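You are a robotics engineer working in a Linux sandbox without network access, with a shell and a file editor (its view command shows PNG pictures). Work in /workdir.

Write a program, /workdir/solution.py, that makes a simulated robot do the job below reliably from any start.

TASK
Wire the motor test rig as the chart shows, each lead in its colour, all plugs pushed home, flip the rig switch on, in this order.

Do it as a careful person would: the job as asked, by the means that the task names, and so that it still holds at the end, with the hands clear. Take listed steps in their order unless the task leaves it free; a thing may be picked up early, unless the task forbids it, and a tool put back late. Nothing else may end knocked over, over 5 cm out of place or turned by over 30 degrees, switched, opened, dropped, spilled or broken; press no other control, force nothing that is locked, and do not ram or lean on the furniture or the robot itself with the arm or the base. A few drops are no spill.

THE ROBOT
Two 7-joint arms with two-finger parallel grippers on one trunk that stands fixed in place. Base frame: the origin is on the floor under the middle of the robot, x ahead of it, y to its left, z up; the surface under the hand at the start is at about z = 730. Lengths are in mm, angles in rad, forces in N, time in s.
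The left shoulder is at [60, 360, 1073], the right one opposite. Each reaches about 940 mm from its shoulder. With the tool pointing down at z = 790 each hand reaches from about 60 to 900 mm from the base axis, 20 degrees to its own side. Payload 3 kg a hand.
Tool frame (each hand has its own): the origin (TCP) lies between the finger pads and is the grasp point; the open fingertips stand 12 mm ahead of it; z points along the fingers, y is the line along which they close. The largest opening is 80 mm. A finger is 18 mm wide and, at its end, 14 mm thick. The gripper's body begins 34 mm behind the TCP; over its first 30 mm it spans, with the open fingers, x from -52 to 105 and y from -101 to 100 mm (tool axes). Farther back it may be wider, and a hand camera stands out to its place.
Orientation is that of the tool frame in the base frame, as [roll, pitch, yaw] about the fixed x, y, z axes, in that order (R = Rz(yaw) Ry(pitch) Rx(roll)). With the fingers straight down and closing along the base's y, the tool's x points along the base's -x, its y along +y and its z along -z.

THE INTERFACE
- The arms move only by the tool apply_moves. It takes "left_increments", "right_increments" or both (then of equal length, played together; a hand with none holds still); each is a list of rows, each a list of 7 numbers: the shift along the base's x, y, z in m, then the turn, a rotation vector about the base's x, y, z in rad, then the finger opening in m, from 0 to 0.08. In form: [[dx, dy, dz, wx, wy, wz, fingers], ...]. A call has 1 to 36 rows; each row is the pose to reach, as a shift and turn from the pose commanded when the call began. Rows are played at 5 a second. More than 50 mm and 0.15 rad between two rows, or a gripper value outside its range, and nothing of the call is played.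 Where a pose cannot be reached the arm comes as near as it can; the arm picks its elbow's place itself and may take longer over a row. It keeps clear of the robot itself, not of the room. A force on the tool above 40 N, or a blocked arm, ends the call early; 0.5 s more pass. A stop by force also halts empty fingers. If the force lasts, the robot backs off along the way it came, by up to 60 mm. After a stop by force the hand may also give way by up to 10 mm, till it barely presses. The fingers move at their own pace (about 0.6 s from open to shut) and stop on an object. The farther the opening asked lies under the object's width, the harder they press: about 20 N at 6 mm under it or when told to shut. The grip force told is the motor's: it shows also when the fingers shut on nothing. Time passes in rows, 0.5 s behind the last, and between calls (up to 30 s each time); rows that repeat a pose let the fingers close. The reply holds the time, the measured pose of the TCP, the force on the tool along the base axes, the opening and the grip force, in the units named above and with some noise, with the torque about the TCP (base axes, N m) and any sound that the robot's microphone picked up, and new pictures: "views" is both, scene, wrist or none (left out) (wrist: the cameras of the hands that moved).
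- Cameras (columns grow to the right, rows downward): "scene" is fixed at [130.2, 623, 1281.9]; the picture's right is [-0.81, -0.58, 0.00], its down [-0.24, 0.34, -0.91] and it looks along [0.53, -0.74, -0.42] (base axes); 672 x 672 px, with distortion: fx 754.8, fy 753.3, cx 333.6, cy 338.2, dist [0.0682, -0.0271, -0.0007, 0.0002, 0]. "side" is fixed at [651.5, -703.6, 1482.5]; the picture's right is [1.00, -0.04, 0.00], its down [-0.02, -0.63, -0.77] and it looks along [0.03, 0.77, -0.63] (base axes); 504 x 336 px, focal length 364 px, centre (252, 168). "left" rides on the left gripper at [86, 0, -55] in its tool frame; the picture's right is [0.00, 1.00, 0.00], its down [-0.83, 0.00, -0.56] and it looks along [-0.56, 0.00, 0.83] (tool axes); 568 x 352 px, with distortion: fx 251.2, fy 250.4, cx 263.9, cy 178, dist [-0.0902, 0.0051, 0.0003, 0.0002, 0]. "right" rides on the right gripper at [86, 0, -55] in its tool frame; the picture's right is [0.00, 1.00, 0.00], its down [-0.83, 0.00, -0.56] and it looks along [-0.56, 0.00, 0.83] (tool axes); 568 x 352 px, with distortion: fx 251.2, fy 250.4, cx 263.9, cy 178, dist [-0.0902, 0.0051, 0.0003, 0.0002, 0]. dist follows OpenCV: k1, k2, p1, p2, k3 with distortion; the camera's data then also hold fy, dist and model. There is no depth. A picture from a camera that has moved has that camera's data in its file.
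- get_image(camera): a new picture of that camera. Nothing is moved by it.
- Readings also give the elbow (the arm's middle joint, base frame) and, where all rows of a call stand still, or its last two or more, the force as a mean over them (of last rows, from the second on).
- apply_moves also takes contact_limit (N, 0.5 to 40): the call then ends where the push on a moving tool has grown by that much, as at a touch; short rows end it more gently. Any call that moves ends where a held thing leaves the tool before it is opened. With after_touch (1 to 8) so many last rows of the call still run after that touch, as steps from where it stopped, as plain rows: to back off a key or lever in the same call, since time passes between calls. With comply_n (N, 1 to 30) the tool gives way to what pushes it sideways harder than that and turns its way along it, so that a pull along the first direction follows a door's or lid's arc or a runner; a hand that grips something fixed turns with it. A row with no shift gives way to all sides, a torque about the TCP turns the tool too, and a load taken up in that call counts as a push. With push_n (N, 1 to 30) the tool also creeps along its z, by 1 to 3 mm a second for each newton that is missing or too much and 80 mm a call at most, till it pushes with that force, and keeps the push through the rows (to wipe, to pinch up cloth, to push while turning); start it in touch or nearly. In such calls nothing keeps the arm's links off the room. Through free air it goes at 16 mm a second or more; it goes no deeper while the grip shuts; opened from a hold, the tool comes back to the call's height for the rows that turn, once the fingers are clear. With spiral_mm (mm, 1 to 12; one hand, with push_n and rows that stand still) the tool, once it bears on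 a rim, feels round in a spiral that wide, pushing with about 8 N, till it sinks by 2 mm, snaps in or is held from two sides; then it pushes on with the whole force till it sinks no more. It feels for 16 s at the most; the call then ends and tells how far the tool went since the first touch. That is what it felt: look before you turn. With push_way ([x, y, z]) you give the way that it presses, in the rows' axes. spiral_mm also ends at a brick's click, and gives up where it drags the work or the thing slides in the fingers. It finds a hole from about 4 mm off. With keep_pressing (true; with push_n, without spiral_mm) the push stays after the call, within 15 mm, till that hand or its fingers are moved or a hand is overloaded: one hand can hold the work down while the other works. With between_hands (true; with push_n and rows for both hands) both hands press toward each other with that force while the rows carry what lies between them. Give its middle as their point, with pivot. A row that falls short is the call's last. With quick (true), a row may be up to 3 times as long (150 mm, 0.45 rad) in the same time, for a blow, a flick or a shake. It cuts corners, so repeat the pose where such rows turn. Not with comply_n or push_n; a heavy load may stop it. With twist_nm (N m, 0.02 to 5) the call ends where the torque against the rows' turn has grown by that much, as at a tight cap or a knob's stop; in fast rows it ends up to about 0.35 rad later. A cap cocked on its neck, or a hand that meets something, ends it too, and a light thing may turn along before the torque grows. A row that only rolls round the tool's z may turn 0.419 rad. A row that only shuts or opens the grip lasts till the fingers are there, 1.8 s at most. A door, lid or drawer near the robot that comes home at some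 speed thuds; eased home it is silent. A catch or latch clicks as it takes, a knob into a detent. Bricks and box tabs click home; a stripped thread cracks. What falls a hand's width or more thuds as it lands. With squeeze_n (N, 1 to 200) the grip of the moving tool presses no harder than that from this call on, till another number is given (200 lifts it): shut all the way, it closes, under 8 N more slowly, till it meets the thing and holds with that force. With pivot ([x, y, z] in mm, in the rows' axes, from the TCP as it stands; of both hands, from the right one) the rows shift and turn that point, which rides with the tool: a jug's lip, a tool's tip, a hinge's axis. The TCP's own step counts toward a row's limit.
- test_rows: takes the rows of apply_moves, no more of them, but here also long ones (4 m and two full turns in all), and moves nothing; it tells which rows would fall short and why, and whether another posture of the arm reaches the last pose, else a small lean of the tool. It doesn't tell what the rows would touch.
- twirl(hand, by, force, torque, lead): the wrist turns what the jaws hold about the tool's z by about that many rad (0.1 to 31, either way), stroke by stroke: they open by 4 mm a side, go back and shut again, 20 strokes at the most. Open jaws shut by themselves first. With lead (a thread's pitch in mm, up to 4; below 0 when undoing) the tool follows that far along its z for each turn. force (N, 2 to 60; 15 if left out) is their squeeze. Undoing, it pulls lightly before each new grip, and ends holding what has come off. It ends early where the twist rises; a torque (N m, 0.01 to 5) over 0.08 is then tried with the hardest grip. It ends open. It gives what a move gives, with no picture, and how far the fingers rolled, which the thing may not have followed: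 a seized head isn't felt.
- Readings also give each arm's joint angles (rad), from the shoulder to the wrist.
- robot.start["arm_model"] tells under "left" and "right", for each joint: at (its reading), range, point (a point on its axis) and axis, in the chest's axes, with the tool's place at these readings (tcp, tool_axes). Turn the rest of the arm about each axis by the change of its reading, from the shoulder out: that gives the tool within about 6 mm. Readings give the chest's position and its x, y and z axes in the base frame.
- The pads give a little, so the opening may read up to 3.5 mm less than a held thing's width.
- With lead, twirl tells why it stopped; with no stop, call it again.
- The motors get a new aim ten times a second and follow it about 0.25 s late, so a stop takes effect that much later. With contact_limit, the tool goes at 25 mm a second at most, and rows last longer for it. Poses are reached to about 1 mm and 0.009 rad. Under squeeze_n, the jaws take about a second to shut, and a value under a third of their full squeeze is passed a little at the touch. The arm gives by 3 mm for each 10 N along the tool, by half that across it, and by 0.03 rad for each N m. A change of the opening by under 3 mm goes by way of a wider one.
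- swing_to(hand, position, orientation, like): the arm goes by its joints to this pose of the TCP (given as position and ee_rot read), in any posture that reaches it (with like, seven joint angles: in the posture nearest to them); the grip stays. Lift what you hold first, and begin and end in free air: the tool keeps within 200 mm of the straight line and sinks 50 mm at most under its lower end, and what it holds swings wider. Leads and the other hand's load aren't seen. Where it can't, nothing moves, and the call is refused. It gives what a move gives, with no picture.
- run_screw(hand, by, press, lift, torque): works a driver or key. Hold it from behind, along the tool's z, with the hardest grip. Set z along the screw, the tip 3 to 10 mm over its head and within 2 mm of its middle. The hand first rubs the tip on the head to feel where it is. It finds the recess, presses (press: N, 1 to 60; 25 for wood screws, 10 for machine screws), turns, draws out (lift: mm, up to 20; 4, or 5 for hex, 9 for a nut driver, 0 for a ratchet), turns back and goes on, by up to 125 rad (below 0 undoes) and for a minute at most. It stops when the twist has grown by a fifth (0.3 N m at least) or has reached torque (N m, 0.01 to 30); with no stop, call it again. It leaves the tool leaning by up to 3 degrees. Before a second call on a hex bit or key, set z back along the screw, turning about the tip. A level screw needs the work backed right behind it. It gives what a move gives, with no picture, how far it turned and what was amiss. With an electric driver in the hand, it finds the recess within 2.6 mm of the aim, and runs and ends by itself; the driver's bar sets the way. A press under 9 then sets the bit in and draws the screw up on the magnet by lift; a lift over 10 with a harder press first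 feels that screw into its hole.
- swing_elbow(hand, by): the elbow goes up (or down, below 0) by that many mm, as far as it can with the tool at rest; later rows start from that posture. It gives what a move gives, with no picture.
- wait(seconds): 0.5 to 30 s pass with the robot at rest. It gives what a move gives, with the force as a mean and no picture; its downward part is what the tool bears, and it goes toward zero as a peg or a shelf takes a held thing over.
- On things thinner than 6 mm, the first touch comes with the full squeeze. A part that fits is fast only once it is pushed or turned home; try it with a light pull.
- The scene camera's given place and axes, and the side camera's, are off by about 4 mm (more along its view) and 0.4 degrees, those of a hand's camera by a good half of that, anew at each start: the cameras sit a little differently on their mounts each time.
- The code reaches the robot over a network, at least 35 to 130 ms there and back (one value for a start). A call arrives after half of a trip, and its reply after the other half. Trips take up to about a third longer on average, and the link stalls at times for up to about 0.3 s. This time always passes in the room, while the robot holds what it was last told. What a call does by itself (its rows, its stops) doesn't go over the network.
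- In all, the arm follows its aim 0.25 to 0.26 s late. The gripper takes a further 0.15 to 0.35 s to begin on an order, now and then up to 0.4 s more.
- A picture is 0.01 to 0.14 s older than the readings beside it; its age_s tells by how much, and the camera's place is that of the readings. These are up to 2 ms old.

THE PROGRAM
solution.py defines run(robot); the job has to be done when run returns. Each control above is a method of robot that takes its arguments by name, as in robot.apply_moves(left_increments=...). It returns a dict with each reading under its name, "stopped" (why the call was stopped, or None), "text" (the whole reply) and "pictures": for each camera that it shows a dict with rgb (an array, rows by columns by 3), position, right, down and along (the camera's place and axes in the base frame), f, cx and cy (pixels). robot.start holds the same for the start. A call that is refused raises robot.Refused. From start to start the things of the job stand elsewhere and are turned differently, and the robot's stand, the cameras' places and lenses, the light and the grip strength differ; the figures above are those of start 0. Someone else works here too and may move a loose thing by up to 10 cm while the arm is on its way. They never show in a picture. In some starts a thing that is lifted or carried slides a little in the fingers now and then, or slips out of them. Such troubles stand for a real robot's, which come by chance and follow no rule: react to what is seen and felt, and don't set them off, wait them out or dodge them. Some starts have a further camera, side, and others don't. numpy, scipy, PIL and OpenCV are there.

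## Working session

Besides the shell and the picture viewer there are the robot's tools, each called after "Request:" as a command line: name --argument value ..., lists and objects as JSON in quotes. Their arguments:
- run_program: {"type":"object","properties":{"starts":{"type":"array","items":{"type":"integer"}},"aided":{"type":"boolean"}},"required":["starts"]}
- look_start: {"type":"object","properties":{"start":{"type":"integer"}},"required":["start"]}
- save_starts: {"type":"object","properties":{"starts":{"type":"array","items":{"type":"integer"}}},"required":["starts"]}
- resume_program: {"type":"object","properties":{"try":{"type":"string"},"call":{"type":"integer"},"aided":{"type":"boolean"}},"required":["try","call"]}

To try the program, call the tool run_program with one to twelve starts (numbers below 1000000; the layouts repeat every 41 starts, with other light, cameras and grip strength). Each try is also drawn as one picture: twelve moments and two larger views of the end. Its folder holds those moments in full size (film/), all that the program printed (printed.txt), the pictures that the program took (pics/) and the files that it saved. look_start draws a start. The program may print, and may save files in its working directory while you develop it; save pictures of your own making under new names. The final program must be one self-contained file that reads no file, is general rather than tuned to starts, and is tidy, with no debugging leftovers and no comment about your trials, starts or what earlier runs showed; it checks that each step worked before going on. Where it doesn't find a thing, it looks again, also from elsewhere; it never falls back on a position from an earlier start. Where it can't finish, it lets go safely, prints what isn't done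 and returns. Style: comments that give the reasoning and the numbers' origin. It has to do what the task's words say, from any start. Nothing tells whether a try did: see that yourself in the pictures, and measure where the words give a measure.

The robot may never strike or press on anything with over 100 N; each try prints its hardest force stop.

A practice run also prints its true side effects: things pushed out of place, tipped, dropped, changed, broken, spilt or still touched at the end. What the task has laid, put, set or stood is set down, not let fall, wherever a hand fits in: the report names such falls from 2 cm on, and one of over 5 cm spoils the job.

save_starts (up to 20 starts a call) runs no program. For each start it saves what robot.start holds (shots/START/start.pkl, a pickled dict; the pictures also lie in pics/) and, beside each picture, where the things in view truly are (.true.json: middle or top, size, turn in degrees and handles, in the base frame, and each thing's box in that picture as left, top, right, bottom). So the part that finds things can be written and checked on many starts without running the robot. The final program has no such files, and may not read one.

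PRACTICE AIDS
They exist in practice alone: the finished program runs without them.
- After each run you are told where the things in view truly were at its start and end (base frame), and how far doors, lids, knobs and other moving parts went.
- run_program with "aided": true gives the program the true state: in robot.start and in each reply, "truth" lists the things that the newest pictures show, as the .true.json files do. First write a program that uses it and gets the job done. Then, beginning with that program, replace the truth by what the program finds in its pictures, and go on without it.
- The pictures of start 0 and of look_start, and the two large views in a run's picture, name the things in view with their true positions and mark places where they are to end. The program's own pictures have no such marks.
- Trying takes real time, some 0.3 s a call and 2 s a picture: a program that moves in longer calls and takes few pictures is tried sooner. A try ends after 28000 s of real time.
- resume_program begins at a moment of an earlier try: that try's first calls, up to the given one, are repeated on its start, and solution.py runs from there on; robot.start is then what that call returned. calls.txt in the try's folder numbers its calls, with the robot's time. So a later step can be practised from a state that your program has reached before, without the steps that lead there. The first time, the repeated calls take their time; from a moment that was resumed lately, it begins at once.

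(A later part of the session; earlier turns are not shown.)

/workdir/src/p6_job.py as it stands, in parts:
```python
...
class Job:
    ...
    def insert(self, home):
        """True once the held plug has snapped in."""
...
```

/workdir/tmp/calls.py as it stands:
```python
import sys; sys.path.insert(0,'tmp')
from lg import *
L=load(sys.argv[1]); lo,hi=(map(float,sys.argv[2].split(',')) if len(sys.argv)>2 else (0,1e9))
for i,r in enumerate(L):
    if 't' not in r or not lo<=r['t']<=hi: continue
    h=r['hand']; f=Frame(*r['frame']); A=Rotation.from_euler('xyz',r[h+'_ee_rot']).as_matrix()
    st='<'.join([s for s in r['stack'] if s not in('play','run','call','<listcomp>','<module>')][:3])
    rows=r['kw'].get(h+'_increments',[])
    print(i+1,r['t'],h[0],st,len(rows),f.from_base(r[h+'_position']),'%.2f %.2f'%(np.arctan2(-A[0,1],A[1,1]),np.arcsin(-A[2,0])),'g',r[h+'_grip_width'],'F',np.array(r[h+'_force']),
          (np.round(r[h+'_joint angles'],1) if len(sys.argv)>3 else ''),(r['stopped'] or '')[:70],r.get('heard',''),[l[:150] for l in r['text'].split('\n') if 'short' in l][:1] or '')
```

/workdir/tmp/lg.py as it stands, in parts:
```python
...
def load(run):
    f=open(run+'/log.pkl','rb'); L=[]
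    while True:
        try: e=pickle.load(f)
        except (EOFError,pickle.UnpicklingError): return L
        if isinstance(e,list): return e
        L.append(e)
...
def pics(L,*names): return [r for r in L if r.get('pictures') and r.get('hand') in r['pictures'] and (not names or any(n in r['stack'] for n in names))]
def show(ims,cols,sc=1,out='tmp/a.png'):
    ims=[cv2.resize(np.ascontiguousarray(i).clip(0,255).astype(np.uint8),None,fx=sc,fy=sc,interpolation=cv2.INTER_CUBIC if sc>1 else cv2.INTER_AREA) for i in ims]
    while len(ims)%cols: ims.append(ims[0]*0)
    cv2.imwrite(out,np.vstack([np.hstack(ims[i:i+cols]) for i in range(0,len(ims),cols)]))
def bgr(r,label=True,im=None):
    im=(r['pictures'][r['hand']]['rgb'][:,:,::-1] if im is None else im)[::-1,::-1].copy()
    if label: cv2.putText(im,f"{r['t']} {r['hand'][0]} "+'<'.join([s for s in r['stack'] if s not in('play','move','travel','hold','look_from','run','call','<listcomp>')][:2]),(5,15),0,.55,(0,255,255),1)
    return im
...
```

Request:
run_program --starts '[13,20,31,38,12,27,16,22]' --aided true

```text
start 13: the program ran to its end; ended at 1085 s after 354 calls; force stops 0; side effects: none; picture: runs/013_start13/film.png
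truly, at the start (base frame, mm): red test lead middle [554.0, 188.0, 734.0]; red test plug middle [616.0, 257.0, 736.0], turned -30.0 degrees; red test plug middle [639.0, 221.0, 737.0], turned -80.0 degrees; black test lead middle [538.0, 211.0, 735.0]; black test plug middle [618.0, 173.0, 737.0], turned -113.0 degrees; black test plug middle [587.0, 125.0, 736.0], turned -150.0 degrees; green test lead middle [449.0, 40.0, 733.0]; green test plug middle [545.0, 64.0, 736.0], turned 91.0 degrees; green test plug middle [545.0, 18.0, 736.0], turned 91.0 degrees; yellow test lead middle [540.0, -69.0, 733.0]; yellow test plug middle [632.0, -103.0, 736.0], turned 56.0 degrees; yellow test plug middle [606.0, -141.0, 736.0], turned 56.0 degrees; blue test lead middle [418.0, -121.0, 733.0]; blue test plug middle [516.0, -119.0, 736.0], turned 78.0 degrees; blue test plug middle [506.0, -164.0, 736.0], turned 78.0 degrees; rig switch middle [720.0, 157.0, 813.0], slid to 0.0 (shut 0.0, open 10.0)
truly, at the end (base frame, mm): red test lead middle [573.0, 118.0, 763.0]; red test plug middle [662.0, 71.0, 783.0], turned -90.0 degrees; red test plug middle [662.0, 170.0, 783.0], turned -90.0 degrees; black test lead middle [574.0, 82.0, 762.0]; black test plug middle [662.0, 35.0, 783.0], turned -90.0 degrees; black test plug middle [662.0, 134.0, 783.0], turned -90.0 degrees; green test lead middle [573.0, -122.0, 758.0]; green test plug middle [662.0, -77.0, 783.0], turned 90.0 degrees; green test plug middle [663.0, -172.0, 783.0], turned 90.0 degrees; yellow test lead middle [577.0, -67.0, 759.0]; yellow test plug middle [662.0, -5.0, 783.0], turned 90.0 degrees; yellow test plug middle [663.0, -136.0, 783.0], turned 90.0 degrees; blue test lead middle [581.0,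 -120.0, 764.0]; blue test plug middle [662.0, -41.0, 783.0], turned 90.0 degrees; blue test plug middle [663.0, -208.0, 783.0], turned 89.0 degrees; rig switch middle [720.0, 147.0, 813.0], slid to 10.0 (shut 0.0, open 10.0)
truly, parts that move: rig switch slides from 0 (shut) to 10 (open) mm: 0 at the start, 0 to 10 on the way, 10 at the end
knob 165.87650273224043
Done: all five leads are wired as the chart shows, and the rig is on.

start 20: the program ran to its end; ended at 1099 s after 365 calls; force stops 0; side effects: none; picture: runs/013_start20/film.png
truly, at the start (base frame, mm): red test lead middle [522.0, 245.0, 746.0]; red test plug middle [619.0, 233.0, 736.0], turned 78.0 degrees; red test plug middle [607.0, 211.0, 736.0], turned 158.0 degrees; black test lead middle [580.0, 254.0, 741.0]; black test plug middle [673.0, 269.0, 736.0], turned 92.0 degrees; black test plug middle [678.0, 237.0, 736.0], turned 85.0 degrees; green test lead middle [563.0, 161.0, 733.0]; green test plug middle [662.0, 151.0, 736.0], turned 75.0 degrees; green test plug middle [645.0, 108.0, 736.0], turned 69.0 degrees; yellow test lead middle [591.0, 48.0, 733.0]; yellow test plug middle [686.0, 72.0, 736.0], turned 91.0 degrees; yellow test plug middle [686.0, 26.0, 736.0], turned 91.0 degrees; blue test lead middle [590.0, -135.0, 733.0]; blue test plug middle [674.0, -85.0, 736.0], turned 107.0 degrees; blue test plug middle [688.0, -129.0, 736.0], turned 107.0 degrees; rig switch middle [770.0, 207.0, 813.0], slid to 0.0 (shut 0.0, open 10.0)
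truly, at the end (base frame, mm): red test lead middle [623.0, 170.0, 759.0]; red test plug middle [712.0, 220.0, 783.0], turned 90.0 degrees; red test plug middle [712.0, 121.0, 783.0], turned 90.0 degrees; black test lead middle [623.0, 128.0, 765.0]; black test plug middle [712.0, 85.0, 783.0], turned -90.0 degrees; black test plug middle [712.0, 184.0, 783.0], turned -90.0 degrees; green test lead middle [623.0, -72.0, 759.0]; green test plug middle [713.0, -27.0, 783.0], turned 90.0 degrees; green test plug middle [712.0, -122.0, 783.0], turned 90.0 degrees; yellow test lead middle [626.0, -19.0, 762.0]; yellow test plug middle [712.0, 45.0, 783.0], turned 90.0 degrees; yellow test plug middle [713.0, -86.0, 783.0], turned 90.0 degrees; blue test lead middle [631.0, -72.0, 760.0]; blue test plug middle [712.0, 9.0, 783.0], turned 90.0 degrees; blue test plug middle [713.0, -158.0, 783.0], turned 90.0 degrees; rig switch middle [770.0, 197.0, 813.0], slid to 10.0 (shut 0.0, open 10.0)
truly, parts that move: rig switch slides from 0 (shut) to 10 (open) mm: 0 at the start, 0 to 10 on the way, 10 at the end
knob 165.79853273137698
Done: all five leads are wired as the chart shows, and the rig is on.

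start 31: the program ran to its end; ended at 966 s after 319 calls; force stops 0; side effects: none; picture: runs/013_start31/film.png
truly, at the start (base frame, mm): red test lead middle [504.0, 182.0, 733.0]; red test plug middle [600.0, 160.0, 736.0], turned 63.0 degrees; red test plug middle [579.0, 118.0, 736.0], turned 63.0 degrees; black test lead middle [569.0, -60.0, 734.0]; black test plug middle [615.0, 19.0, 736.0], turned 131.0 degrees; black test plug middle [651.0, 2.0, 736.0], turned 136.0 degrees; green test lead middle [591.0, -37.0, 736.0]; green test plug middle [683.0, -53.0, 737.0], turned -91.0 degrees; green test plug middle [643.0, -113.0, 736.0], turned -153.0 degrees; yellow test lead middle [529.0, -192.0, 734.0]; yellow test plug middle [624.0, -162.0, 736.0], turned 97.0 degrees; yellow test plug middle [623.0, -203.0, 736.0], turned 97.0 degrees; blue test lead middle [523.0, -242.0, 734.0]; blue test plug middle [617.0, -257.0, 736.0], turned 66.0 degrees; blue test plug middle [605.0, -299.0, 736.0], turned 66.0 degrees; rig switch middle [770.0, 107.0, 813.0], slid to 0.0 (shut 0.0, open 10.0)
truly, at the end (base frame, mm): red test lead middle [623.0, 69.0, 759.0]; red test plug middle [712.0, 120.0, 783.0], turned 90.0 degrees; red test plug middle [712.0, 21.0, 783.0], turned 90.0 degrees; black test lead middle [622.0, 33.0, 761.0]; black test plug middle [712.0, 84.0, 783.0], turned 90.0 degrees; black test plug middle [712.0, -15.0, 783.0], turned 90.0 degrees; green test lead middle [623.0, -172.0, 762.0]; green test plug middle [713.0, -222.0, 783.0], turned -90.0 degrees; green test plug middle [712.0, -127.0, 783.0], turned -90.0 degrees; yellow test lead middle [625.0, -118.0, 763.0]; yellow test plug middle [713.0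, -55.0, 783.0], turned 90.0 degrees; yellow test plug middle [713.0, -186.0, 783.0], turned 90.0 degrees; blue test lead middle [632.0, -172.0, 759.0]; blue test plug middle [712.0, -91.0, 783.0], turned 90.0 degrees; blue test plug middle [713.0, -258.0, 783.0], turned 90.0 degrees; rig switch middle [770.0, 97.0, 813.0], slid to 10.0 (shut 0.0, open 10.0)
truly, parts that move: rig switch slides from 0 (shut) to 10 (open) mm: 0 at the start, 0 to 10 on the way, 10 at the end
knob 166.00578338590958
Done: all five leads are wired as the chart shows, and the rig is on.

start 38: the program ran to its end; ended at 1046 s after 360 calls; force stops 0; side effects: none; picture: runs/013_start38/film.png
truly, at the start (base frame, mm): red test lead middle [475.0, 41.0, 746.0]; red test plug middle [542.0, 113.0, 736.0], turned 9.0 degrees; red test plug middle [566.0, 65.0, 736.0], turned -164.0 degrees; black test lead middle [499.0, 10.0, 734.0]; black test plug middle [598.0, 15.0, 736.0], turned 81.0 degrees; black test plug middle [589.0, -30.0, 736.0], turned 82.0 degrees; green test lead middle [499.0, -163.0, 733.0]; green test plug middle [584.0, -112.0, 736.0], turned 107.0 degrees; green test plug middle [598.0, -156.0, 736.0], turned 107.0 degrees; yellow test lead middle [514.0, -238.0, 734.0]; yellow test plug middle [608.0, -212.0, 736.0], turned 91.0 degrees; yellow test plug middle [609.0, -258.0, 736.0], turned 91.0 degrees; blue test lead middle [423.0, -302.0, 733.0]; blue test plug middle [511.0, -259.0, 736.0], turned 103.0 degrees; blue test plug middle [522.0, -304.0, 736.0], turned 103.0 degrees; rig switch middle [720.0, 57.0, 813.0], slid to 0.0 (shut 0.0, open 10.0)
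truly, at the end (base frame, mm): red test lead middle [574.0, 21.0, 764.0]; red test plug middle [662.0, -29.0, 783.0], turned -90.0 degrees; red test plug middle [662.0, 70.0, 783.0], turned -90.0 degrees; black test lead middle [573.0, -17.0, 760.0]; black test plug middle [662.0, 34.0, 783.0], turned 90.0 degrees; black test plug middle [662.0, -65.0, 783.0], turned 90.0 degrees; green test lead middle [573.0, -222.0, 759.0]; green test plug middle [662.0, -177.0, 783.0], turned 90.0 degrees; green test plug middle [662.0, -272.0, 783.0], turned 90.0 degrees; yellow test lead middle [581.0, -176.0, 756.0]; yellow test plug middle [662.0, -105.0, 783.0], turned 90.0 degrees; yellow test plug middle [662.0, -236.0, 783.0], turned -90.0 degrees; blue test lead middle [580.0, -220.0, 767.0]; blue test plug middle [662.0, -308.0, 783.0], turned -90.0 degrees; blue test plug middle [662.0, -141.0, 783.0], turned -90.0 degrees; rig switch middle [720.0, 47.0, 813.0], slid to 10.0 (shut 0.0, open 10.0)
truly, parts that move: rig switch slides from 0 (shut) to 10 (open) mm: 0 at the start, 0 to 10 on the way, 10 at the end
knob 166.06909684439609
Done: all five leads are wired as the chart shows, and the rig is on.

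start 12: the program ran to its end; ended at 1258 s after 412 calls; force stops 0; side effects: none; picture: runs/013_start12/film.png
truly, at the start (base frame, mm): red test lead middle [695.0, 243.0, 733.0]; red test plug middle [797.0, 238.0, 736.0], turned 62.0 degrees; red test plug middle [775.0, 197.0, 736.0], turned 62.0 degrees; black test lead middle [622.0, 120.0, 733.0]; black test plug middle [721.0, 119.0, 736.0], turned 76.0 degrees; black test plug middle [709.0, 74.0, 736.0], turned 76.0 degrees; green test lead middle [640.0, -76.0, 733.0]; green test plug middle [728.0, -30.0, 736.0], turned 104.0 degrees; green test plug middle [739.0, -75.0, 736.0], turned 104.0 degrees; yellow test lead middle [505.0, -162.0, 733.0]; yellow test plug middle [596.0, -126.0, 736.0], turned 98.0 degrees; yellow test plug middle [602.0, -172.0, 736.0], turned 98.0 degrees; blue test lead middle [645.0, -228.0, 733.0]; blue test plug middle [734.0, -270.0, 736.0], turned 51.0 degrees; blue test plug middle [705.0, -306.0, 736.0], turned 51.0 degrees; rig switch middle [820.0, 107.0, 813.0], slid to 0.0 (shut 0.0, open 10.0)
truly, at the end (base frame, mm): red test lead middle [674.0, 78.0, 761.0]; red test plug middle [763.0, 21.0, 783.0], turned -90.0 degrees; red test plug middle [762.0, 120.0, 783.0], turned -90.0 degrees; black test lead middle [672.0, 33.0, 761.0]; black test plug middle [762.0, 84.0, 783.0], turned 89.0 degrees; black test plug middle [762.0, -15.0, 783.0], turned 90.0 degrees; green test lead middle [673.0, -173.0, 759.0]; green test plug middle [762.0, -127.0, 783.0], turned 90.0 degrees; green test plug middle [762.0, -222.0, 783.0], turned 90.0 degrees; yellow test lead middle [675.0, -122.0, 762.0]; yellow test plug middle [762.0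, -55.0, 783.0], turned 90.0 degrees; yellow test plug middle [762.0, -186.0, 783.0], turned 90.0 degrees; blue test lead middle [682.0, -175.0, 759.0]; blue test plug middle [763.0, -91.0, 783.0], turned 90.0 degrees; blue test plug middle [762.0, -258.0, 783.0], turned 90.0 degrees; rig switch middle [820.0, 97.0, 813.0], slid to 10.0 (shut 0.0, open 10.0)
truly, parts that move: rig switch slides from 0 (shut) to 10 (open) mm: 0 at the start, 0 to 10 on the way, 10 at the end
knob 166.19123711340205
Done: all five leads are wired as the chart shows, and the rig is on.

start 27: the program ran to its end; ended at 943 s after 321 calls; force stops 1, the hardest at 40 N; side effects: none; picture: runs/013_start27/film.png
truly, at the start (base frame, mm): red test lead middle [376.0, 275.0, 733.0]; red test plug middle [474.0, 271.0, 736.0], turned 74.0 degrees; red test plug middle [461.0, 226.0, 736.0], turned 74.0 degrees; black test lead middle [400.0, 121.0, 734.0]; black test plug middle [487.0, 174.0, 736.0], turned 109.0 degrees; black test plug middle [494.0, 133.0, 736.0], turned 112.0 degrees; green test lead middle [420.0, 67.0, 734.0]; green test plug middle [512.0, 82.0, 736.0], turned 83.0 degrees; green test plug middle [519.0, 37.0, 736.0], turned 83.0 degrees; yellow test lead middle [423.0, -30.0, 733.0]; yellow test plug middle [520.0, -19.0, 736.0], turned 83.0 degrees; yellow test plug middle [515.0, -65.0, 736.0], turned 83.0 degrees; blue test lead middle [370.0, -178.0, 733.0]; blue test plug middle [468.0, -174.0, 736.0], turned 79.0 degrees; blue test plug middle [459.0, -219.0, 736.0], turned 79.0 degrees; rig switch middle [620.0, 207.0, 813.0], slid to 0.0 (shut 0.0, open 10.0)
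truly, at the end (base frame, mm): red test lead middle [473.0, 169.0, 759.0]; red test plug middle [562.0, 220.0, 783.0], turned 90.0 degrees; red test plug middle [562.0, 121.0, 783.0], turned 90.0 degrees; black test lead middle [472.0, 131.0, 760.0]; black test plug middle [562.0, 184.0, 783.0], turned 90.0 degrees; black test plug middle [562.0, 85.0, 783.0], turned 90.0 degrees; green test lead middle [473.0, -72.0, 759.0]; green test plug middle [562.0, -27.0, 783.0], turned 90.0 degrees; green test plug middle [562.0, -122.0, 783.0], turned 90.0 degrees; yellow test lead middle [477.0, -19.0, 758.0]; yellow test plug middle [562.0, 45.0, 783.0], turned 90.0 degrees; yellow test plug middle [563.0, -86.0, 783.0], turned 90.0 degrees; blue test lead middle [483.0, -73.0, 759.0]; blue test plug middle [562.0, 9.0, 783.0], turned 90.0 degrees; blue test plug middle [562.0, -158.0, 783.0], turned 90.0 degrees; rig switch middle [620.0, 197.0, 813.0], slid to 10.0 (shut 0.0, open 10.0)
truly, parts that move: rig switch slides from 0 (shut) to 10 (open) mm: 0 at the start, 0 to 10 on the way, 10 at the end
knob 166.08717660292464
Done: all five leads are wired as the chart shows, and the rig is on.

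start 16: the program ran to its end; ended at 1020 s after 330 calls; force stops 0; side effects: none; picture: runs/013_start16/film.png
truly, at the start (base frame, mm): red test lead middle [508.0, 126.0, 733.0]; red test plug middle [599.0, 162.0, 736.0], turned 98.0 degrees; red test plug middle [606.0, 116.0, 736.0], turned 98.0 degrees; black test lead middle [527.0, 12.0, 733.0]; black test plug middle [623.0, 35.0, 736.0], turned 90.0 degrees; black test plug middle [623.0, -11.0, 736.0], turned 90.0 degrees; green test lead middle [469.0, -122.0, 733.0]; green test plug middle [548.0, -63.0, 736.0], turned 113.0 degrees; green test plug middle [566.0, -105.0, 736.0], turned 114.0 degrees; yellow test lead middle [378.0, -104.0, 733.0]; yellow test plug middle [479.0, -70.0, 736.0], turned 99.0 degrees; yellow test plug middle [467.0, -139.0, 736.0], turned 87.0 degrees; blue test lead middle [432.0, -279.0, 733.0]; blue test plug middle [526.0, -251.0, 736.0], turned 93.0 degrees; blue test plug middle [528.0, -297.0, 736.0], turned 93.0 degrees; rig switch middle [720.0, 107.0, 813.0], slid to 0.0 (shut 0.0, open 10.0)
truly, at the end (base frame, mm): red test lead middle [573.0, 69.0, 759.0]; red test plug middle [662.0, 120.0, 783.0], turned 90.0 degrees; red test plug middle [662.0, 21.0, 783.0], turned 90.0 degrees; black test lead middle [573.0, 33.0, 760.0]; black test plug middle [662.0, 84.0, 783.0], turned 90.0 degrees; black test plug middle [662.0, -15.0, 783.0], turned 90.0 degrees; green test lead middle [573.0, -173.0, 759.0]; green test plug middle [663.0, -127.0, 783.0], turned 90.0 degrees; green test plug middle [662.0, -222.0, 783.0], turned 90.0 degrees; yellow test lead middle [577.0, -123.0, 762.0]; yellow test plug middle [662.0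, -186.0, 783.0], turned -90.0 degrees; yellow test plug middle [663.0, -55.0, 783.0], turned -90.0 degrees; blue test lead middle [582.0, -170.0, 760.0]; blue test plug middle [662.0, -91.0, 783.0], turned 90.0 degrees; blue test plug middle [662.0, -258.0, 783.0], turned 90.0 degrees; rig switch middle [720.0, 97.0, 813.0], slid to 10.0 (shut 0.0, open 10.0)
truly, parts that move: rig switch slides from 0 (shut) to 10 (open) mm: 0 at the start, 0 to 10 on the way, 10 at the end
knob 165.9764397905759
Done: all five leads are wired as the chart shows, and the rig is on.

start 22: the program ran to its end; ended at 997 s after 341 calls; force stops 0; side effects: none; picture: runs/013_start22/film.png
truly, at the start (base frame, mm): red test lead middle [541.0, 375.0, 733.0]; red test plug middle [639.0, 388.0, 736.0], turned 84.0 degrees; red test plug middle [634.0, 342.0, 736.0], turned 84.0 degrees; black test lead middle [414.0, 224.0, 733.0]; black test plug middle [504.0, 183.0, 736.0], turned 52.0 degrees; black test plug middle [475.0, 147.0, 736.0], turned 52.0 degrees; green test lead middle [459.0, 75.0, 733.0]; green test plug middle [550.0, 113.0, 736.0], turned 99.0 degrees; green test plug middle [558.0, 68.0, 736.0], turned 99.0 degrees; yellow test lead middle [404.0, -2.0, 733.0]; yellow test plug middle [495.0, 37.0, 736.0], turned 100.0 degrees; yellow test plug middle [502.0, -9.0, 736.0], turned 100.0 degrees; blue test lead middle [473.0, -16.0, 734.0]; blue test plug middle [559.0, 31.0, 736.0], turned 105.0 degrees; blue test plug middle [571.0, -14.0, 736.0], turned 105.0 degrees; rig switch middle [670.0, 257.0, 813.0], slid to 0.0 (shut 0.0, open 10.0)
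truly, at the end (base frame, mm): red test lead middle [523.0, 220.0, 758.0]; red test plug middle [612.0, 270.0, 783.0], turned 90.0 degrees; red test plug middle [612.0, 171.0, 783.0], turned 90.0 degrees; black test lead middle [523.0, 183.0, 760.0]; black test plug middle [612.0, 234.0, 783.0], turned 90.0 degrees; black test plug middle [612.0, 135.0, 783.0], turned 90.0 degrees; green test lead middle [523.0, -23.0, 758.0]; green test plug middle [612.0, 23.0, 783.0], turned 90.0 degrees; green test plug middle [612.0, -72.0, 783.0], turned 90.0 degrees; yellow test lead middle [525.0, 30.0, 761.0]; yellow test plug middle [612.0, 95.0, 783.0], turned 90.0 degrees; yellow test plug middle [612.0, -36.0, 783.0], turned 90.0 degrees; blue test lead middle [529.0, -22.0, 765.0]; blue test plug middle [612.0, 59.0, 783.0], turned 90.0 degrees; blue test plug middle [612.0, -108.0, 783.0], turned 90.0 degrees; rig switch middle [670.0, 247.0, 813.0], slid to 10.0 (shut 0.0, open 10.0)
truly, parts that move: rig switch slides from 0 (shut) to 10 (open) mm: 0 at the start, 0 to 10 on the way, 10 at the end
knob 166.24740124740126
Done: all five leads are wired as the chart shows, and the rig is on.
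```

```bash
cd /workdir; for s in 13 20 31 38 12 27 16 22; do echo "== $s"; grep -v "note\|^    \|held\|knob\|switch\|^  take.*[0-9]$\|^  in " runs/013_start$s/dev.txt | sed 's/  */ /g' | cut -c1-130 | awk '/ wire /{printf "%s/%s%s:%s,%s ", substr($3,1,3),$4,substr($5,1,1),$6,$7; w=1; next} {if(w)print ""; w=0; print}'; done
```

```text
== 13
bench 730.3 [670.09147258 -18.62017993 729.74417525] -300.0
78.3 move yellow right 0.44 31 [-178.2 -11.1 12.7 0.8 0. ] 1 [-280. -250. 14.7 1.6 0. ]
yel/4r:0.24,0.0 yel/7r:0.38,0.0 
265.6 move green right 0.51 31 [-287. 60.1 12.7 1.5 0. ] 1 [-280. -250. 14.7 1.6 0. ]
gre/6r:0.16,0.0 gre/8r:0.24,0.0 
439.9 move blue right 0.75 35 [-296.4 -75.9 12.7 0.5 0. ] 3 [-280. -250. 14.7 1.6 0. ]
blu/5r:0.22,0.0 blu/9r:0.49,0.0 
 NOT IN None [-135.9 -188.39 90.15 -0. -0.3 ] None
blu/9r:0.43,0.0 
646.5 move red right 0.6 29 [-174.1 176.7 12.7 1.8 0. ] 1 [-280. -240. 14.7 1.6 0. ]
734.9 move black left 0.36 30 [-124.3 310.7 12.7 -2.8 0. ] 1 [-280. 250. 14.7 -1.6 0. ]
bla/3l:0.26,0.0 bla/1l:0.38,0.0 
901.0 move red right 0.77 33 [-276.2 -259.6 12.7 2.3 0. ] 1 [-280. 250. 14.7 1.6 0. ]
red/2l:0.22,0.0 red/0l:0.25,0.0 
gaps {0: np.float64(-0.5), 2: np.float64(-0.5), 1: np.float64(1.0), 3: np.float64(0.25), 4: np.float64(-0.5), 7: np.float64(-1.0),
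Done: all five leads are wired as the chart shows, and the rig is on.
== 20
bench 730.5 [720.12693156 31.14547882 730.49512763] -300.0
82.1 move blue right 0.42 30 [-189.6 -185.8 12.7 1.8 0. ] 1 [-280. -250. 14.7 1.6 0. ]
blu/5r:0.18,0.0 blu/9r:0.33,0.0 
276.7 move green right 0.31 31 [-218.4 154.8 12.7 1.1 0. ] 1 [-280. -250. 14.7 1.6 0. ]
gre/6r:0.18,0.0 gre/8r:0.26,0.0 
461.0 move yellow right 0.47 28 [-189.3 26.2 12.7 1.1 0. ] 3 [-280. -250. 14.7 1.6 0. ]
yel/4r:0.28,0.0 yel/7r:0.4,0.0 
644.4 move black left 0.89 19 [-1.643e+02 2.366e+02 1.270e+01 -1.000e-01 0.000e+00] 1 [-280. 90. 14.7 -1.6 0. ]
731.8 move red left 0.48 32 [-266.5 203.5 12.7 4.8 0. ] 1 [-280. 250. 14.7 -1.6 0. ]
red/2l:0.2,0.0 red/0l:0.24,0.0 
907.5 move black left 0.37 31 [-261.9 145.4 12.7 -2.7 0. ] 3 [-280. 260. 14.7 -1.6 0. ]
bla/3l:0.21,0.0 bla/1l:0.32,0.0 
gaps {0: np.float64(0.0), 2: np.float64(0.0), 1: np.float64(1.0), 3: np.float64(0.75), 4: np.float64(-0.25), 7: np.float64(-0.75),
Done: all five leads are wired as the chart shows, and the rig is on.
== 31
bench 730.4 [719.72980591 -68.27180806 730.81245658] -300.0
78.2 move red left 0.7 34 [-262.6 288.1 12.7 -2.8 0. ] 1 [-280. 250. 14.7 -1.6 0. ]
red/2l:0.22,0.0 red/0l:0.31,0.0 
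261.0 move black left 0.44 30 [-185.5 -47.4 12.7 -0.3 0. ] 3 [-280. 260. 14.7 -1.6 0. ]
bla/3l:0.22,0.0 bla/1l:0.38,0.0 
442.8 move blue right 0.61 34 [-253.2 -172.5 12.7 2.2 0. ] 1 [-280. -250. 14.7 1.6 0. ]
blu/5r:0.19,0.0 
 jam [-6.98 -0.29 1.85 -0. -0.02]
blu/9r:0.35,0.0 
617.4 move green right 0.38 30 [-220.1 5.8 12.7 1.7 0. ] 3 [-280. -250. 14.7 1.6 0. ]
gre/6r:0.23,0.0 gre/8r:0.24,0.0 
787.8 move yellow right 0.52 29 [-247.6 -148.1 12.7 1.4 0. ] 3 [-280. -250. 14.7 1.6 0. ]
yel/4r:0.21,0.0 yel/7r:0.41,0.0 
gaps {0: np.float64(0.0), 2: np.float64(-0.25), 1: np.float64(1.25), 3: np.float64(0.25), 4: np.float64(-0.5), 7: np.float64(-1.25
Done: all five leads are wired as the chart shows, and the rig is on.
== 38
bench 730.4 [ 669.49041908 -119.43186114 729.69043504] -300.0
76.8 move red left 0.52 34 [-244.4 130.2 44.2 -2.6 0. ] 1 [-280. 250. 14.7 -1.6 0. ]
red/2l:0.28,0.0 red/0r:0.35,0.0 
270.3 move black left 0.32 31 [-234.6 144.7 12.7 -1.8 0. ] 3 [-280. 250. 14.7 -1.6 0. ]
bla/3l:0.2,0.0 bla/1r:0.37,0.0 
459.3 move yellow right 0.56 30 [-214. -120.8 12.7 1.6 0. ] 1 [-225. -250. 14.7 1.6 0. ]
yel/4r:0.2,0.0 
 no plan yellow [np.float64(1.36), np.float64(1.38)]
582.8 move yellow right 1.02 5 [-141.4 -162.9 19. -1.5 0. ] 1 [-205. 79.5 15.7 1.6 0. ]
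yel/7r:0.44,0.0 
696.7 move green right 0.55 30 [-232.6 -65.9 12.7 2. 0. ] 3 [-225. -250. 14.7 1.6 0. ]
gre/6r:0.36,0.0 gre/8r:0.33,0.0 
864.9 move blue right 0.93 21 [-262.2 -210.4 12.7 0.3 0. ] 3 [-260. -250. 14.7 1.6 0. ]
blu/5r:0.24,0.0 blu/9r:0.4,0.0 
gaps {0: np.float64(-0.75), 2: np.float64(-0.75), 1: np.float64(0.75), 3: np.float64(-0.25), 4: np.float64(-1.0), 7: np.float64(-1
Done: all five leads are wired as the chart shows, and the rig is on.
== 12
bench 730.3 [769.46851384 -68.84836662 730.99067128] -299.0
blu/9r:0.56,0.73 
 no plan blue [np.float64(inf), np.float64(inf)]
165.4 move blue right 2.59 15 [ -95.7 -140.2 12.7 -0.5 0. ] 1 [-135. -173.5 15.7 1.6 0. ]
blu/5r:0.47,0.0 
275.9 move green right 0.32 31 [-193.7 -22.3 12.7 1.8 0. ] 3 [-279. -250. 14.7 1.6 0. ]
gre/6r:0.2,0.0 gre/8r:0.21,0.0 
461.8 move yellow right 0.76 35 [-312.1 -118.1 12.7 2.7 0. ] 3 [-279. -250. 14.7 1.6 0. ]
yel/4r:0.26,0.0 
 no plan yellow [np.float64(1.38), np.float64(1.43)]
588.1 move yellow right 0.77 14 [-173.4 -69.2 12.7 1.7 0. ] 1 [-205. -46.5 15.7 1.6 0. ]
 no plan yellow [np.float64(1.63), np.float64(1.69)]
636.4 move yellow right 0.35 5 [-183.6 -80.3 12.7 1.6 0. ] 1 [-205. -51.5 15.7 1.6 0. ]
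yel/7r:0.42,0.0 
742.1 move black left 0.3 31 [-211.8 205.1 12.7 4.6 0. ] 1 [-279. 120. 14.7 -1.6 0. ]
825.0 move red left 0.65 32 [-133.7 330.5 12.7 0.6 0. ] 1 [-279. 250. 14.7 -1.6 0. ]
red/2l:0.27,0.0 red/0l:0.28,0.0 
997.4 move black left 0.7 30 [-280. 116. 12.7 -1.5 0. ] 3 [-279. 260. 14.7 -1.6 0. ]
bla/3l:0.37,0.0 bla/1l:0.47,0.0 
gaps {0: np.float64(0.25), 2: np.float64(0.25), 1: np.float64(2.25), 3: np.float64(0.75), 4: np.float64(-0.25), 7: np.float64(-0.5
gaps {0: np.float64(0.25), 2: np.float64(0.0), 1: np.float64(2.5), 3: np.float64(1.25), 4: np.float64(-0.25), 7: np.float64(-0.5),
Done: all five leads are wired as the chart shows, and the rig is on.
== 27
bench 730.5 [570.10754148 31.0191291 730.70645088] -300.0
red/2l:0.3,0.0 red/0l:0.31,0.0 blu/5r:0.2,0.0 blu/9l:0.33,0.0 
348.5 move yellow left 0.35 30 [-208.8 -53.2 12.7 -1.7 0. ] 3 [-280. -250. 14.7 -1.6 0. ]
yel/4r:0.23,0.0 yel/7l:0.35,0.0 
535.0 move green left 0.48 31 [-215.5 34.7 12.8 4.9 0. ] 3 [-280. -250. 14.7 -1.6 0. ]
 FORCE 560.4 ['move', 'take', 'move_lead', 'begin_lead'] stopped in row 5 (left hand): the force on the tool passed its limit at 4
gre/6r:0.19,0.0 gre/8r:0.3,0.0 
722.9 move black right 0.46 30 [-235. 77.9 12.7 1.5 0. ] 3 [-280. 260. 14.7 1.6 0. ]
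bla/3l:0.24,0.0 bla/1l:0.34,0.0 
gaps {0: np.float64(0.5), 2: np.float64(0.25), 1: np.float64(1.75), 3: np.float64(0.0), 4: np.float64(0.25), 7: np.float64(0.0), 5
Done: all five leads are wired as the chart shows, and the rig is on.
== 16
bench 730.4 [669.04563816 -68.69483731 729.50207742] -301.0
78.7 move red left 0.41 30 [-227.6 186.3 12.7 4.7 0. ] 1 [-281. 250. 14.7 -1.6 0. ]
red/2l:0.25,0.0 red/0l:0.31,0.0 
263.5 move black right 0.33 30 [-208. 77.8 12.7 1.7 0. ] 3 [-281. 260. 14.7 1.6 0. ]
bla/3l:0.25,0.0 bla/1r:0.37,0.0 
458.8 move blue right 0.95 23 [-280.4 -188.3 12.7 0.4 0. ] 1 [-261. -250. 14.7 1.6 0. ]
blu/5r:0.41,0.0 blu/9r:0.24,0.0 
635.9 move yellow right 0.98 23 [-327.1 -8.1 12.7 -0. 0. ] 1 [-261. -260. 14.7 -1.6 0. ]
yel/4r:0.42,0.0 yel/7r:0.57,0.0 
834.1 move green right 0.51 30 [-264.3 -73. 12.7 1.8 0. ] 3 [-261. -260. 14.7 1.6 0. ]
gre/6r:0.23,0.0 gre/8r:0.24,0.0 
gaps {0: np.float64(-1.0), 2: np.float64(-1.0), 1: np.float64(0.5), 3: np.float64(0.25), 4: np.float64(-1.25), 7: np.float64(-1.75
Done: all five leads are wired as the chart shows, and the rig is on.
== 22
bench 730.5 [620.2047982 80.93300653 730.29490724] -300.0
81.4 move green left 0.28 30 [-226.5 -10.9 12.7 4.7 0. ] 1 [-280. -250. 14.7 -1.6 0. ]
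gre/6r:0.21,0.0 gre/8r:0.31,0.0 
279.1 move red left 0.67 31 [-145. 298. 12.7 1.6 0. ] 1 [-225. 250. 14.7 1.6 0. ]
red/2l:0.21,0.0 red/0l:0.29,0.0 
454.4 move black left 1.22 31 [-256.4 185.7 12.7 -2.3 0. ] 3 [-240. 260. 14.7 -1.6 0. ]
bla/3l:0.24,0.0 bla/1l:0.43,0.0 
634.9 move yellow right 0.52 30 [-277.6 -91.8 12.7 1.7 0. ] 3 [-260. -250. 14.7 1.6 0. ]
yel/4r:0.25,0.0 yel/7l:0.49,0.0 
811.9 move blue right 0.31 30 [-199.6 -109.7 12.7 1.7 0. ] 3 [-260. -250. 14.7 1.6 0. ]
blu/5r:0.19,0.0 blu/9l:0.32,0.0 
gaps {0: np.float64(0.0), 2: np.float64(0.25), 1: np.float64(1.5), 3: np.float64(0.25), 4: np.float64(0.0), 7: np.float64(-0.25), 
Done: all five leads are wired as the chart shows, and the rig is on.
```

View /workdir/runs/013_start27/film.png

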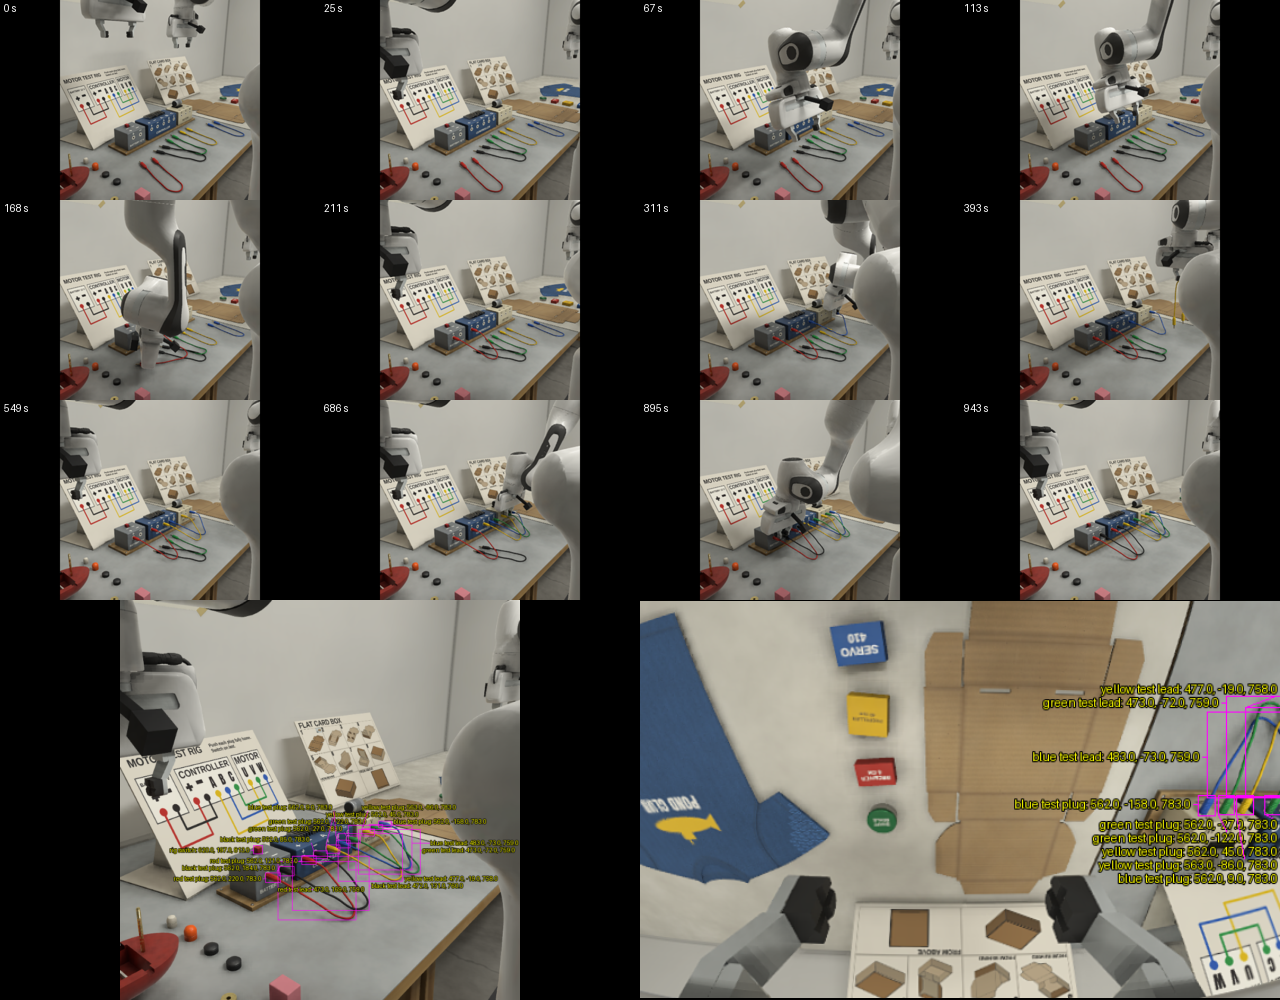

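```bash
cd /workdir && python tmp/calls.py runs/013_start27 545,572 j | cut -c1-260; grep -n -A3 -B3 "NOT IN" runs/013_start13/dev.txt | cut -c1-200; python - <<'EOF'
import sys; sys.path.insert(0,'tmp')
from lg import *
L=load('runs/013_start27')
for r in L:
    if 555<r['t']<562: print(r['t'],r['text'][:600].replace('\n',' | '))
EOF
```

```text
187 549.2 r move<park<use 10 [-139.5 -570.7  302.3] 0.00 -0.00 g 80.0 F [-0.9  0.4  0.1] [-0.4 -0.4 -0.   2.6 -0.   0.9 -0.4]   
188 553.0 l move<travel<look_from 16 [-213.    33.   103.2] -1.37 0.00 g 14.4 F [-1.   0.5  0. ] [ 1.4  0.2 -0.6  2.7  0.3  0.4 -0.8]   
189 556.8 l move<take<move_lead 2 [-217.6   36.1   25.7] -1.37 0.00 g 14.4 F [-0.6  0.2 -0.1] [ 1.2  0.4 -0.3  2.6  0.6  0.2 -1.1]   
190 557.8 l move<trim<take 2 [-216.4   34.5   24.5] -1.37 0.00 g 14.4 F [-0.1 -1.1 -0.6] [ 1.2  0.4 -0.3  2.6  0.6  0.2 -1.1]   
191 558.8 l move<trim<take 2 [-215.    34.4   24.5] -1.37 -0.01 g 14.4 F [0.  0.4 0.3] [ 1.2  0.4 -0.3  2.6  0.6  0.2 -1.1]   
192 560.4 l move<take<move_lead 5 [-215.4   35.    11.9] -1.37 0.00 g 14.4 F [-0.5 -0.3  0.1] [ 1.1  0.5 -0.2  2.6  0.7  0.2 -1.1] stopped in row 5 (left hand): the force on the tool passed its limit a  
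193 561.8 l hold<take<move_lead 3 [-215.4   34.9   11.8] -1.37 0.00 g 2.9 F [ 0.7  0.3 -0.6] [ 1.1  0.5 -0.2  2.6  0.7  0.2 -1.1]   
61-549.3 wire blue 9 right 0.49 0.0 0.45
62-  take [ 0.5 -0.4 -0.9 -0.  -0. ] 10.6
63-  held [-136.514, -188.417, 82.233, -0.002, -0.452] [ 0.34 -0.   -0.35  0.    0.2 ]
64:  NOT IN None [-135.9  -188.39   90.15   -0.     -0.3 ] None
65-  note blue ([0.1, 0.15, 1.1], [[-140.0, -196.9, 5.5, -1.1]], [-167.0, -35.0, 6.0])
66-587.8 wire blue 9 right 0.43 0.0 0.3
67-  take [ 0.   0.3  0.  -0.  -0. ] 9.8
556.8 t: 556.8 | left_position: [352.6, 67.6, 756.2] | left_ee_rot: [-3.142, 0.002, 1.775] | left_force: [-0.6, 0.2, -0.1] | left_ft_torque: [-0.01, -0.01, 0.01] | left_grip_width: 14.4 | left_gripper_force: 0.0 | left_joint angles: [1.176, 0.419, -0.258, 2.592, 0.641, 0.176, -1.061] | left_elbow: [158.4, 181.8, 1324.6] | right_position: [429.1, -538.9, 1032.6] | right_ee_rot: [-3.138, 0.002, -3.14] | right_force: [-0.2, -1.3, -0.8] | right_ft_torque: [-0.02, 0.03, 0.0] | right_grip_width: 80.0 | right_gripper_force: 0.0 | right_joint angles: [-0.433, -0.372, -0.017, 2.567, -0.01, 0.944, -0.445] | right_elbow: [26.6, -344.7, 1397.
557.8 t: 557.8 | left_position: [353.8, 66.0, 755.0] | left_ee_rot: [-3.142, 0.002, 1.775] | left_force: [-0.1, -1.1, -0.6] | left_ft_torque: [-0.01, 0.02, 0.02] | left_grip_width: 14.4 | left_gripper_force: 0.1 | left_joint angles: [1.173, 0.424, -0.257, 2.585, 0.641, 0.178, -1.061] | left_elbow: [157.8, 180.7, 1327.4] | right_position: [429.2, -538.9, 1032.6] | right_ee_rot: [-3.138, 0.002, -3.14] | right_force: [-0.5, -0.9, -0.3] | right_ft_torque: [0.01, 0.01, -0.04] | right_grip_width: 80.0 | right_gripper_force: 0.0 | right_joint angles: [-0.433, -0.372, -0.017, 2.567, -0.01, 0.944, -0.445] | right_elbow: [26.6, -344.7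, 1397
558.8 t: 558.8 | left_position: [355.2, 65.9, 755.0] | left_ee_rot: [-3.136, -0.005, 1.776] | left_force: [0.0, 0.4, 0.3] | left_ft_torque: [-0.04, -0.01, 0.0] | left_grip_width: 14.4 | left_gripper_force: 0.1 | left_joint angles: [1.183, 0.428, -0.272, 2.578, 0.627, 0.194, -1.051] | left_elbow: [156.1, 179.5, 1328.4] | right_position: [429.2, -538.9, 1032.6] | right_ee_rot: [-3.138, 0.002, -3.14] | right_force: [0.0, 0.6, -0.5] | right_ft_torque: [-0.01, 0.01, -0.01] | right_grip_width: 80.0 | right_gripper_force: 0.0 | right_joint angles: [-0.433, -0.372, -0.017, 2.567, -0.01, 0.944, -0.445] | right_elbow: [26.6, -344.7, 1397.7]
560.4 t: 560.4 | left_position: [354.8, 66.5, 742.4] | left_ee_rot: [3.141, 0.002, 1.775] | left_force: [-0.5, -0.3, 0.1] | left_ft_torque: [0.02, 0.01, 0.02] | left_grip_width: 14.4 | left_gripper_force: 0.0 | left_joint angles: [1.127, 0.466, -0.208, 2.566, 0.67, 0.15, -1.089] | left_elbow: [168.7, 170.3, 1318.2] | right_position: [429.2, -539.0, 1032.5] | right_ee_rot: [-3.138, 0.002, -3.14] | right_force: [-0.3, -0.2, 0.6] | right_ft_torque: [0.05, 0.0, -0.01] | right_grip_width: 80.0 | right_gripper_force: 0.0 | right_joint angles: [-0.433, -0.372, -0.017, 2.567, -0.01, 0.944, -0.445] | right_elbow: [26.6, -344.7, 1397.7] | lef
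561.8 t: 561.8 | left_position: [354.8, 66.4, 742.3] | left_ee_rot: [3.141, 0.002, 1.775] | left_force: [0.7, 0.3, -0.6] | left_mean force: [0.34, 0.11, 0.32] | left_ft_torque: [-0.01, 0.0, 0.01] | left_grip_width: 2.9 | left_gripper_force: 20.8 | left_joint angles: [1.126, 0.466, -0.206, 2.566, 0.67, 0.15, -1.091] | left_elbow: [168.7, 170.3, 1318.2] | right_position: [429.2, -538.9, 1032.6] | right_ee_rot: [-3.138, 0.002, -3.14] | right_force: [0.2, 0.3, -0.1] | right_mean force: [0.01, -0.07, -0.11] | right_ft_torque: [-0.03, -0.05, -0.02] | right_grip_width: 80.0 | right_gripper_force: 0.1 | right_joint angles: [-0.433, -0.372, 
```

```bash
cd /workdir && grep -B6 -A3 "no plan" runs/013_start38/dev.txt runs/013_start12/dev.txt -h | cut -c1-170 | grep -v "take\|held"; python - <<'EOF'
import sys; sys.path.insert(0,'tmp')
from lg import *
ims=[]
for run,ts in (('013_start38',(530,578,625)),('013_start12',(535,584,632)),('013_start12',(680,75,160))):
    R=pics(load('runs/'+run),'look_down')
    for t in ts:
        near=sorted(R,key=lambda r:abs(r['t']-t))[:3]
        ims.append(bgr(sorted(near,key=lambda r:r['t'])[0]))
show(ims,3,1)
EOF
```

```text
  note yellow ([0.13, 0.19, 0.71], [[-78.8, -220.0, 6.0, 0.0], [-81.5, -289.0, 6.0, -0.0]], [-229.0, -249.0, 2.0])
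533.8 wire yellow 4 right 0.2 0.0 0
  in [-0.4  0.7 -0.8 -0.  -0. ] 0.19
  note yellow ([0.17, 0.15, 1.0], [[-140.2, -207.0, 8.8, -1.5]], [-155.0, -42.0, 6.0])
  no plan yellow [np.float64(1.36), np.float64(1.38)]
  note yellow ([0.15, 0.15, 0.83], [[-140.0, -206.8, 7.5, -1.6]], [-154.0, -42.0, 6.0])
582.8 move yellow right 1.02 5 [-141.4 -162.9   19.    -1.5    0. ] 1 [-205.    79.5   15.7    1.6    0. ]
--
  note blue ([0.11, 0.11, 0.93], [[-37.4, -199.1, 5.5, -0.7], [-66.0, -235.2, 5.5, -0.7]], [-173.0, -120.0, 3.0])
119.9 wire blue 9 right 0.56 0.73 0.15
  in [-1.4  0.2 -1.2 -0.  -0. ] 0.21
  note blue ([0.19, 0.15, 0.92], [[-24.4, -200.9, 6.0, -0.8]], [-157.0, -151.0, 3.0])
  no plan blue [np.float64(inf), np.float64(inf)]
  note blue ([0.2, 0.15, 0.92], [[-24.4, -201.1, 5.8, -0.8]], [-157.0, -151.0, 5.0])
165.4 move blue right 2.59 15 [ -95.7 -140.2   12.7   -0.5    0. ] 1 [-135.  -173.5   15.7    1.6    0. ]
--
  note yellow ([0.14, 0.16, 0.77], [[-154.7, -307.5, 5.5, -0.3], [-110.8, -244.5, 5.5, -0.0]], [-274.0, -223.0, 2.0])
538.3 wire yellow 4 right 0.26 0.0 -0.15
  in [-1.  -0.  -0.6  0.  -0. ] 0.17
  note yellow ([0.16, 0.15, 0.9], [[-178.2, -157.5, 5.5, -1.7]], [-165.0, 11.0, 2.0])
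  no plan yellow [np.float64(1.38), np.float64(1.43)]
  note yellow ([0.15, 0.15, 0.83], [[-178.3, -157.8, 6.0, -1.7]], [-168.0, 6.0, 7.0])
588.1 move yellow right 0.77 14 [-173.4  -69.2   12.7    1.7    0. ] 1 [-205.   -46.5   15.7    1.6    0. ]
  note yellow ([0.13, 0.15, 1.14], [[-185.8, -124.2, 5.8, -1.7]], [-170.0, 34.0, 3.0])
  no plan yellow [np.float64(1.63), np.float64(1.69)]
  note yellow ([0.14, 0.15, 1.08], [[-185.9, -124.4, 6.2, -1.6]], [-170.0, 33.0, 2.0])
636.4 move yellow right 0.35 5 [-183.6  -80.3   12.7    1.6    0. ] 1 [-205.   -51.5   15.7    1.6    0. ]
```

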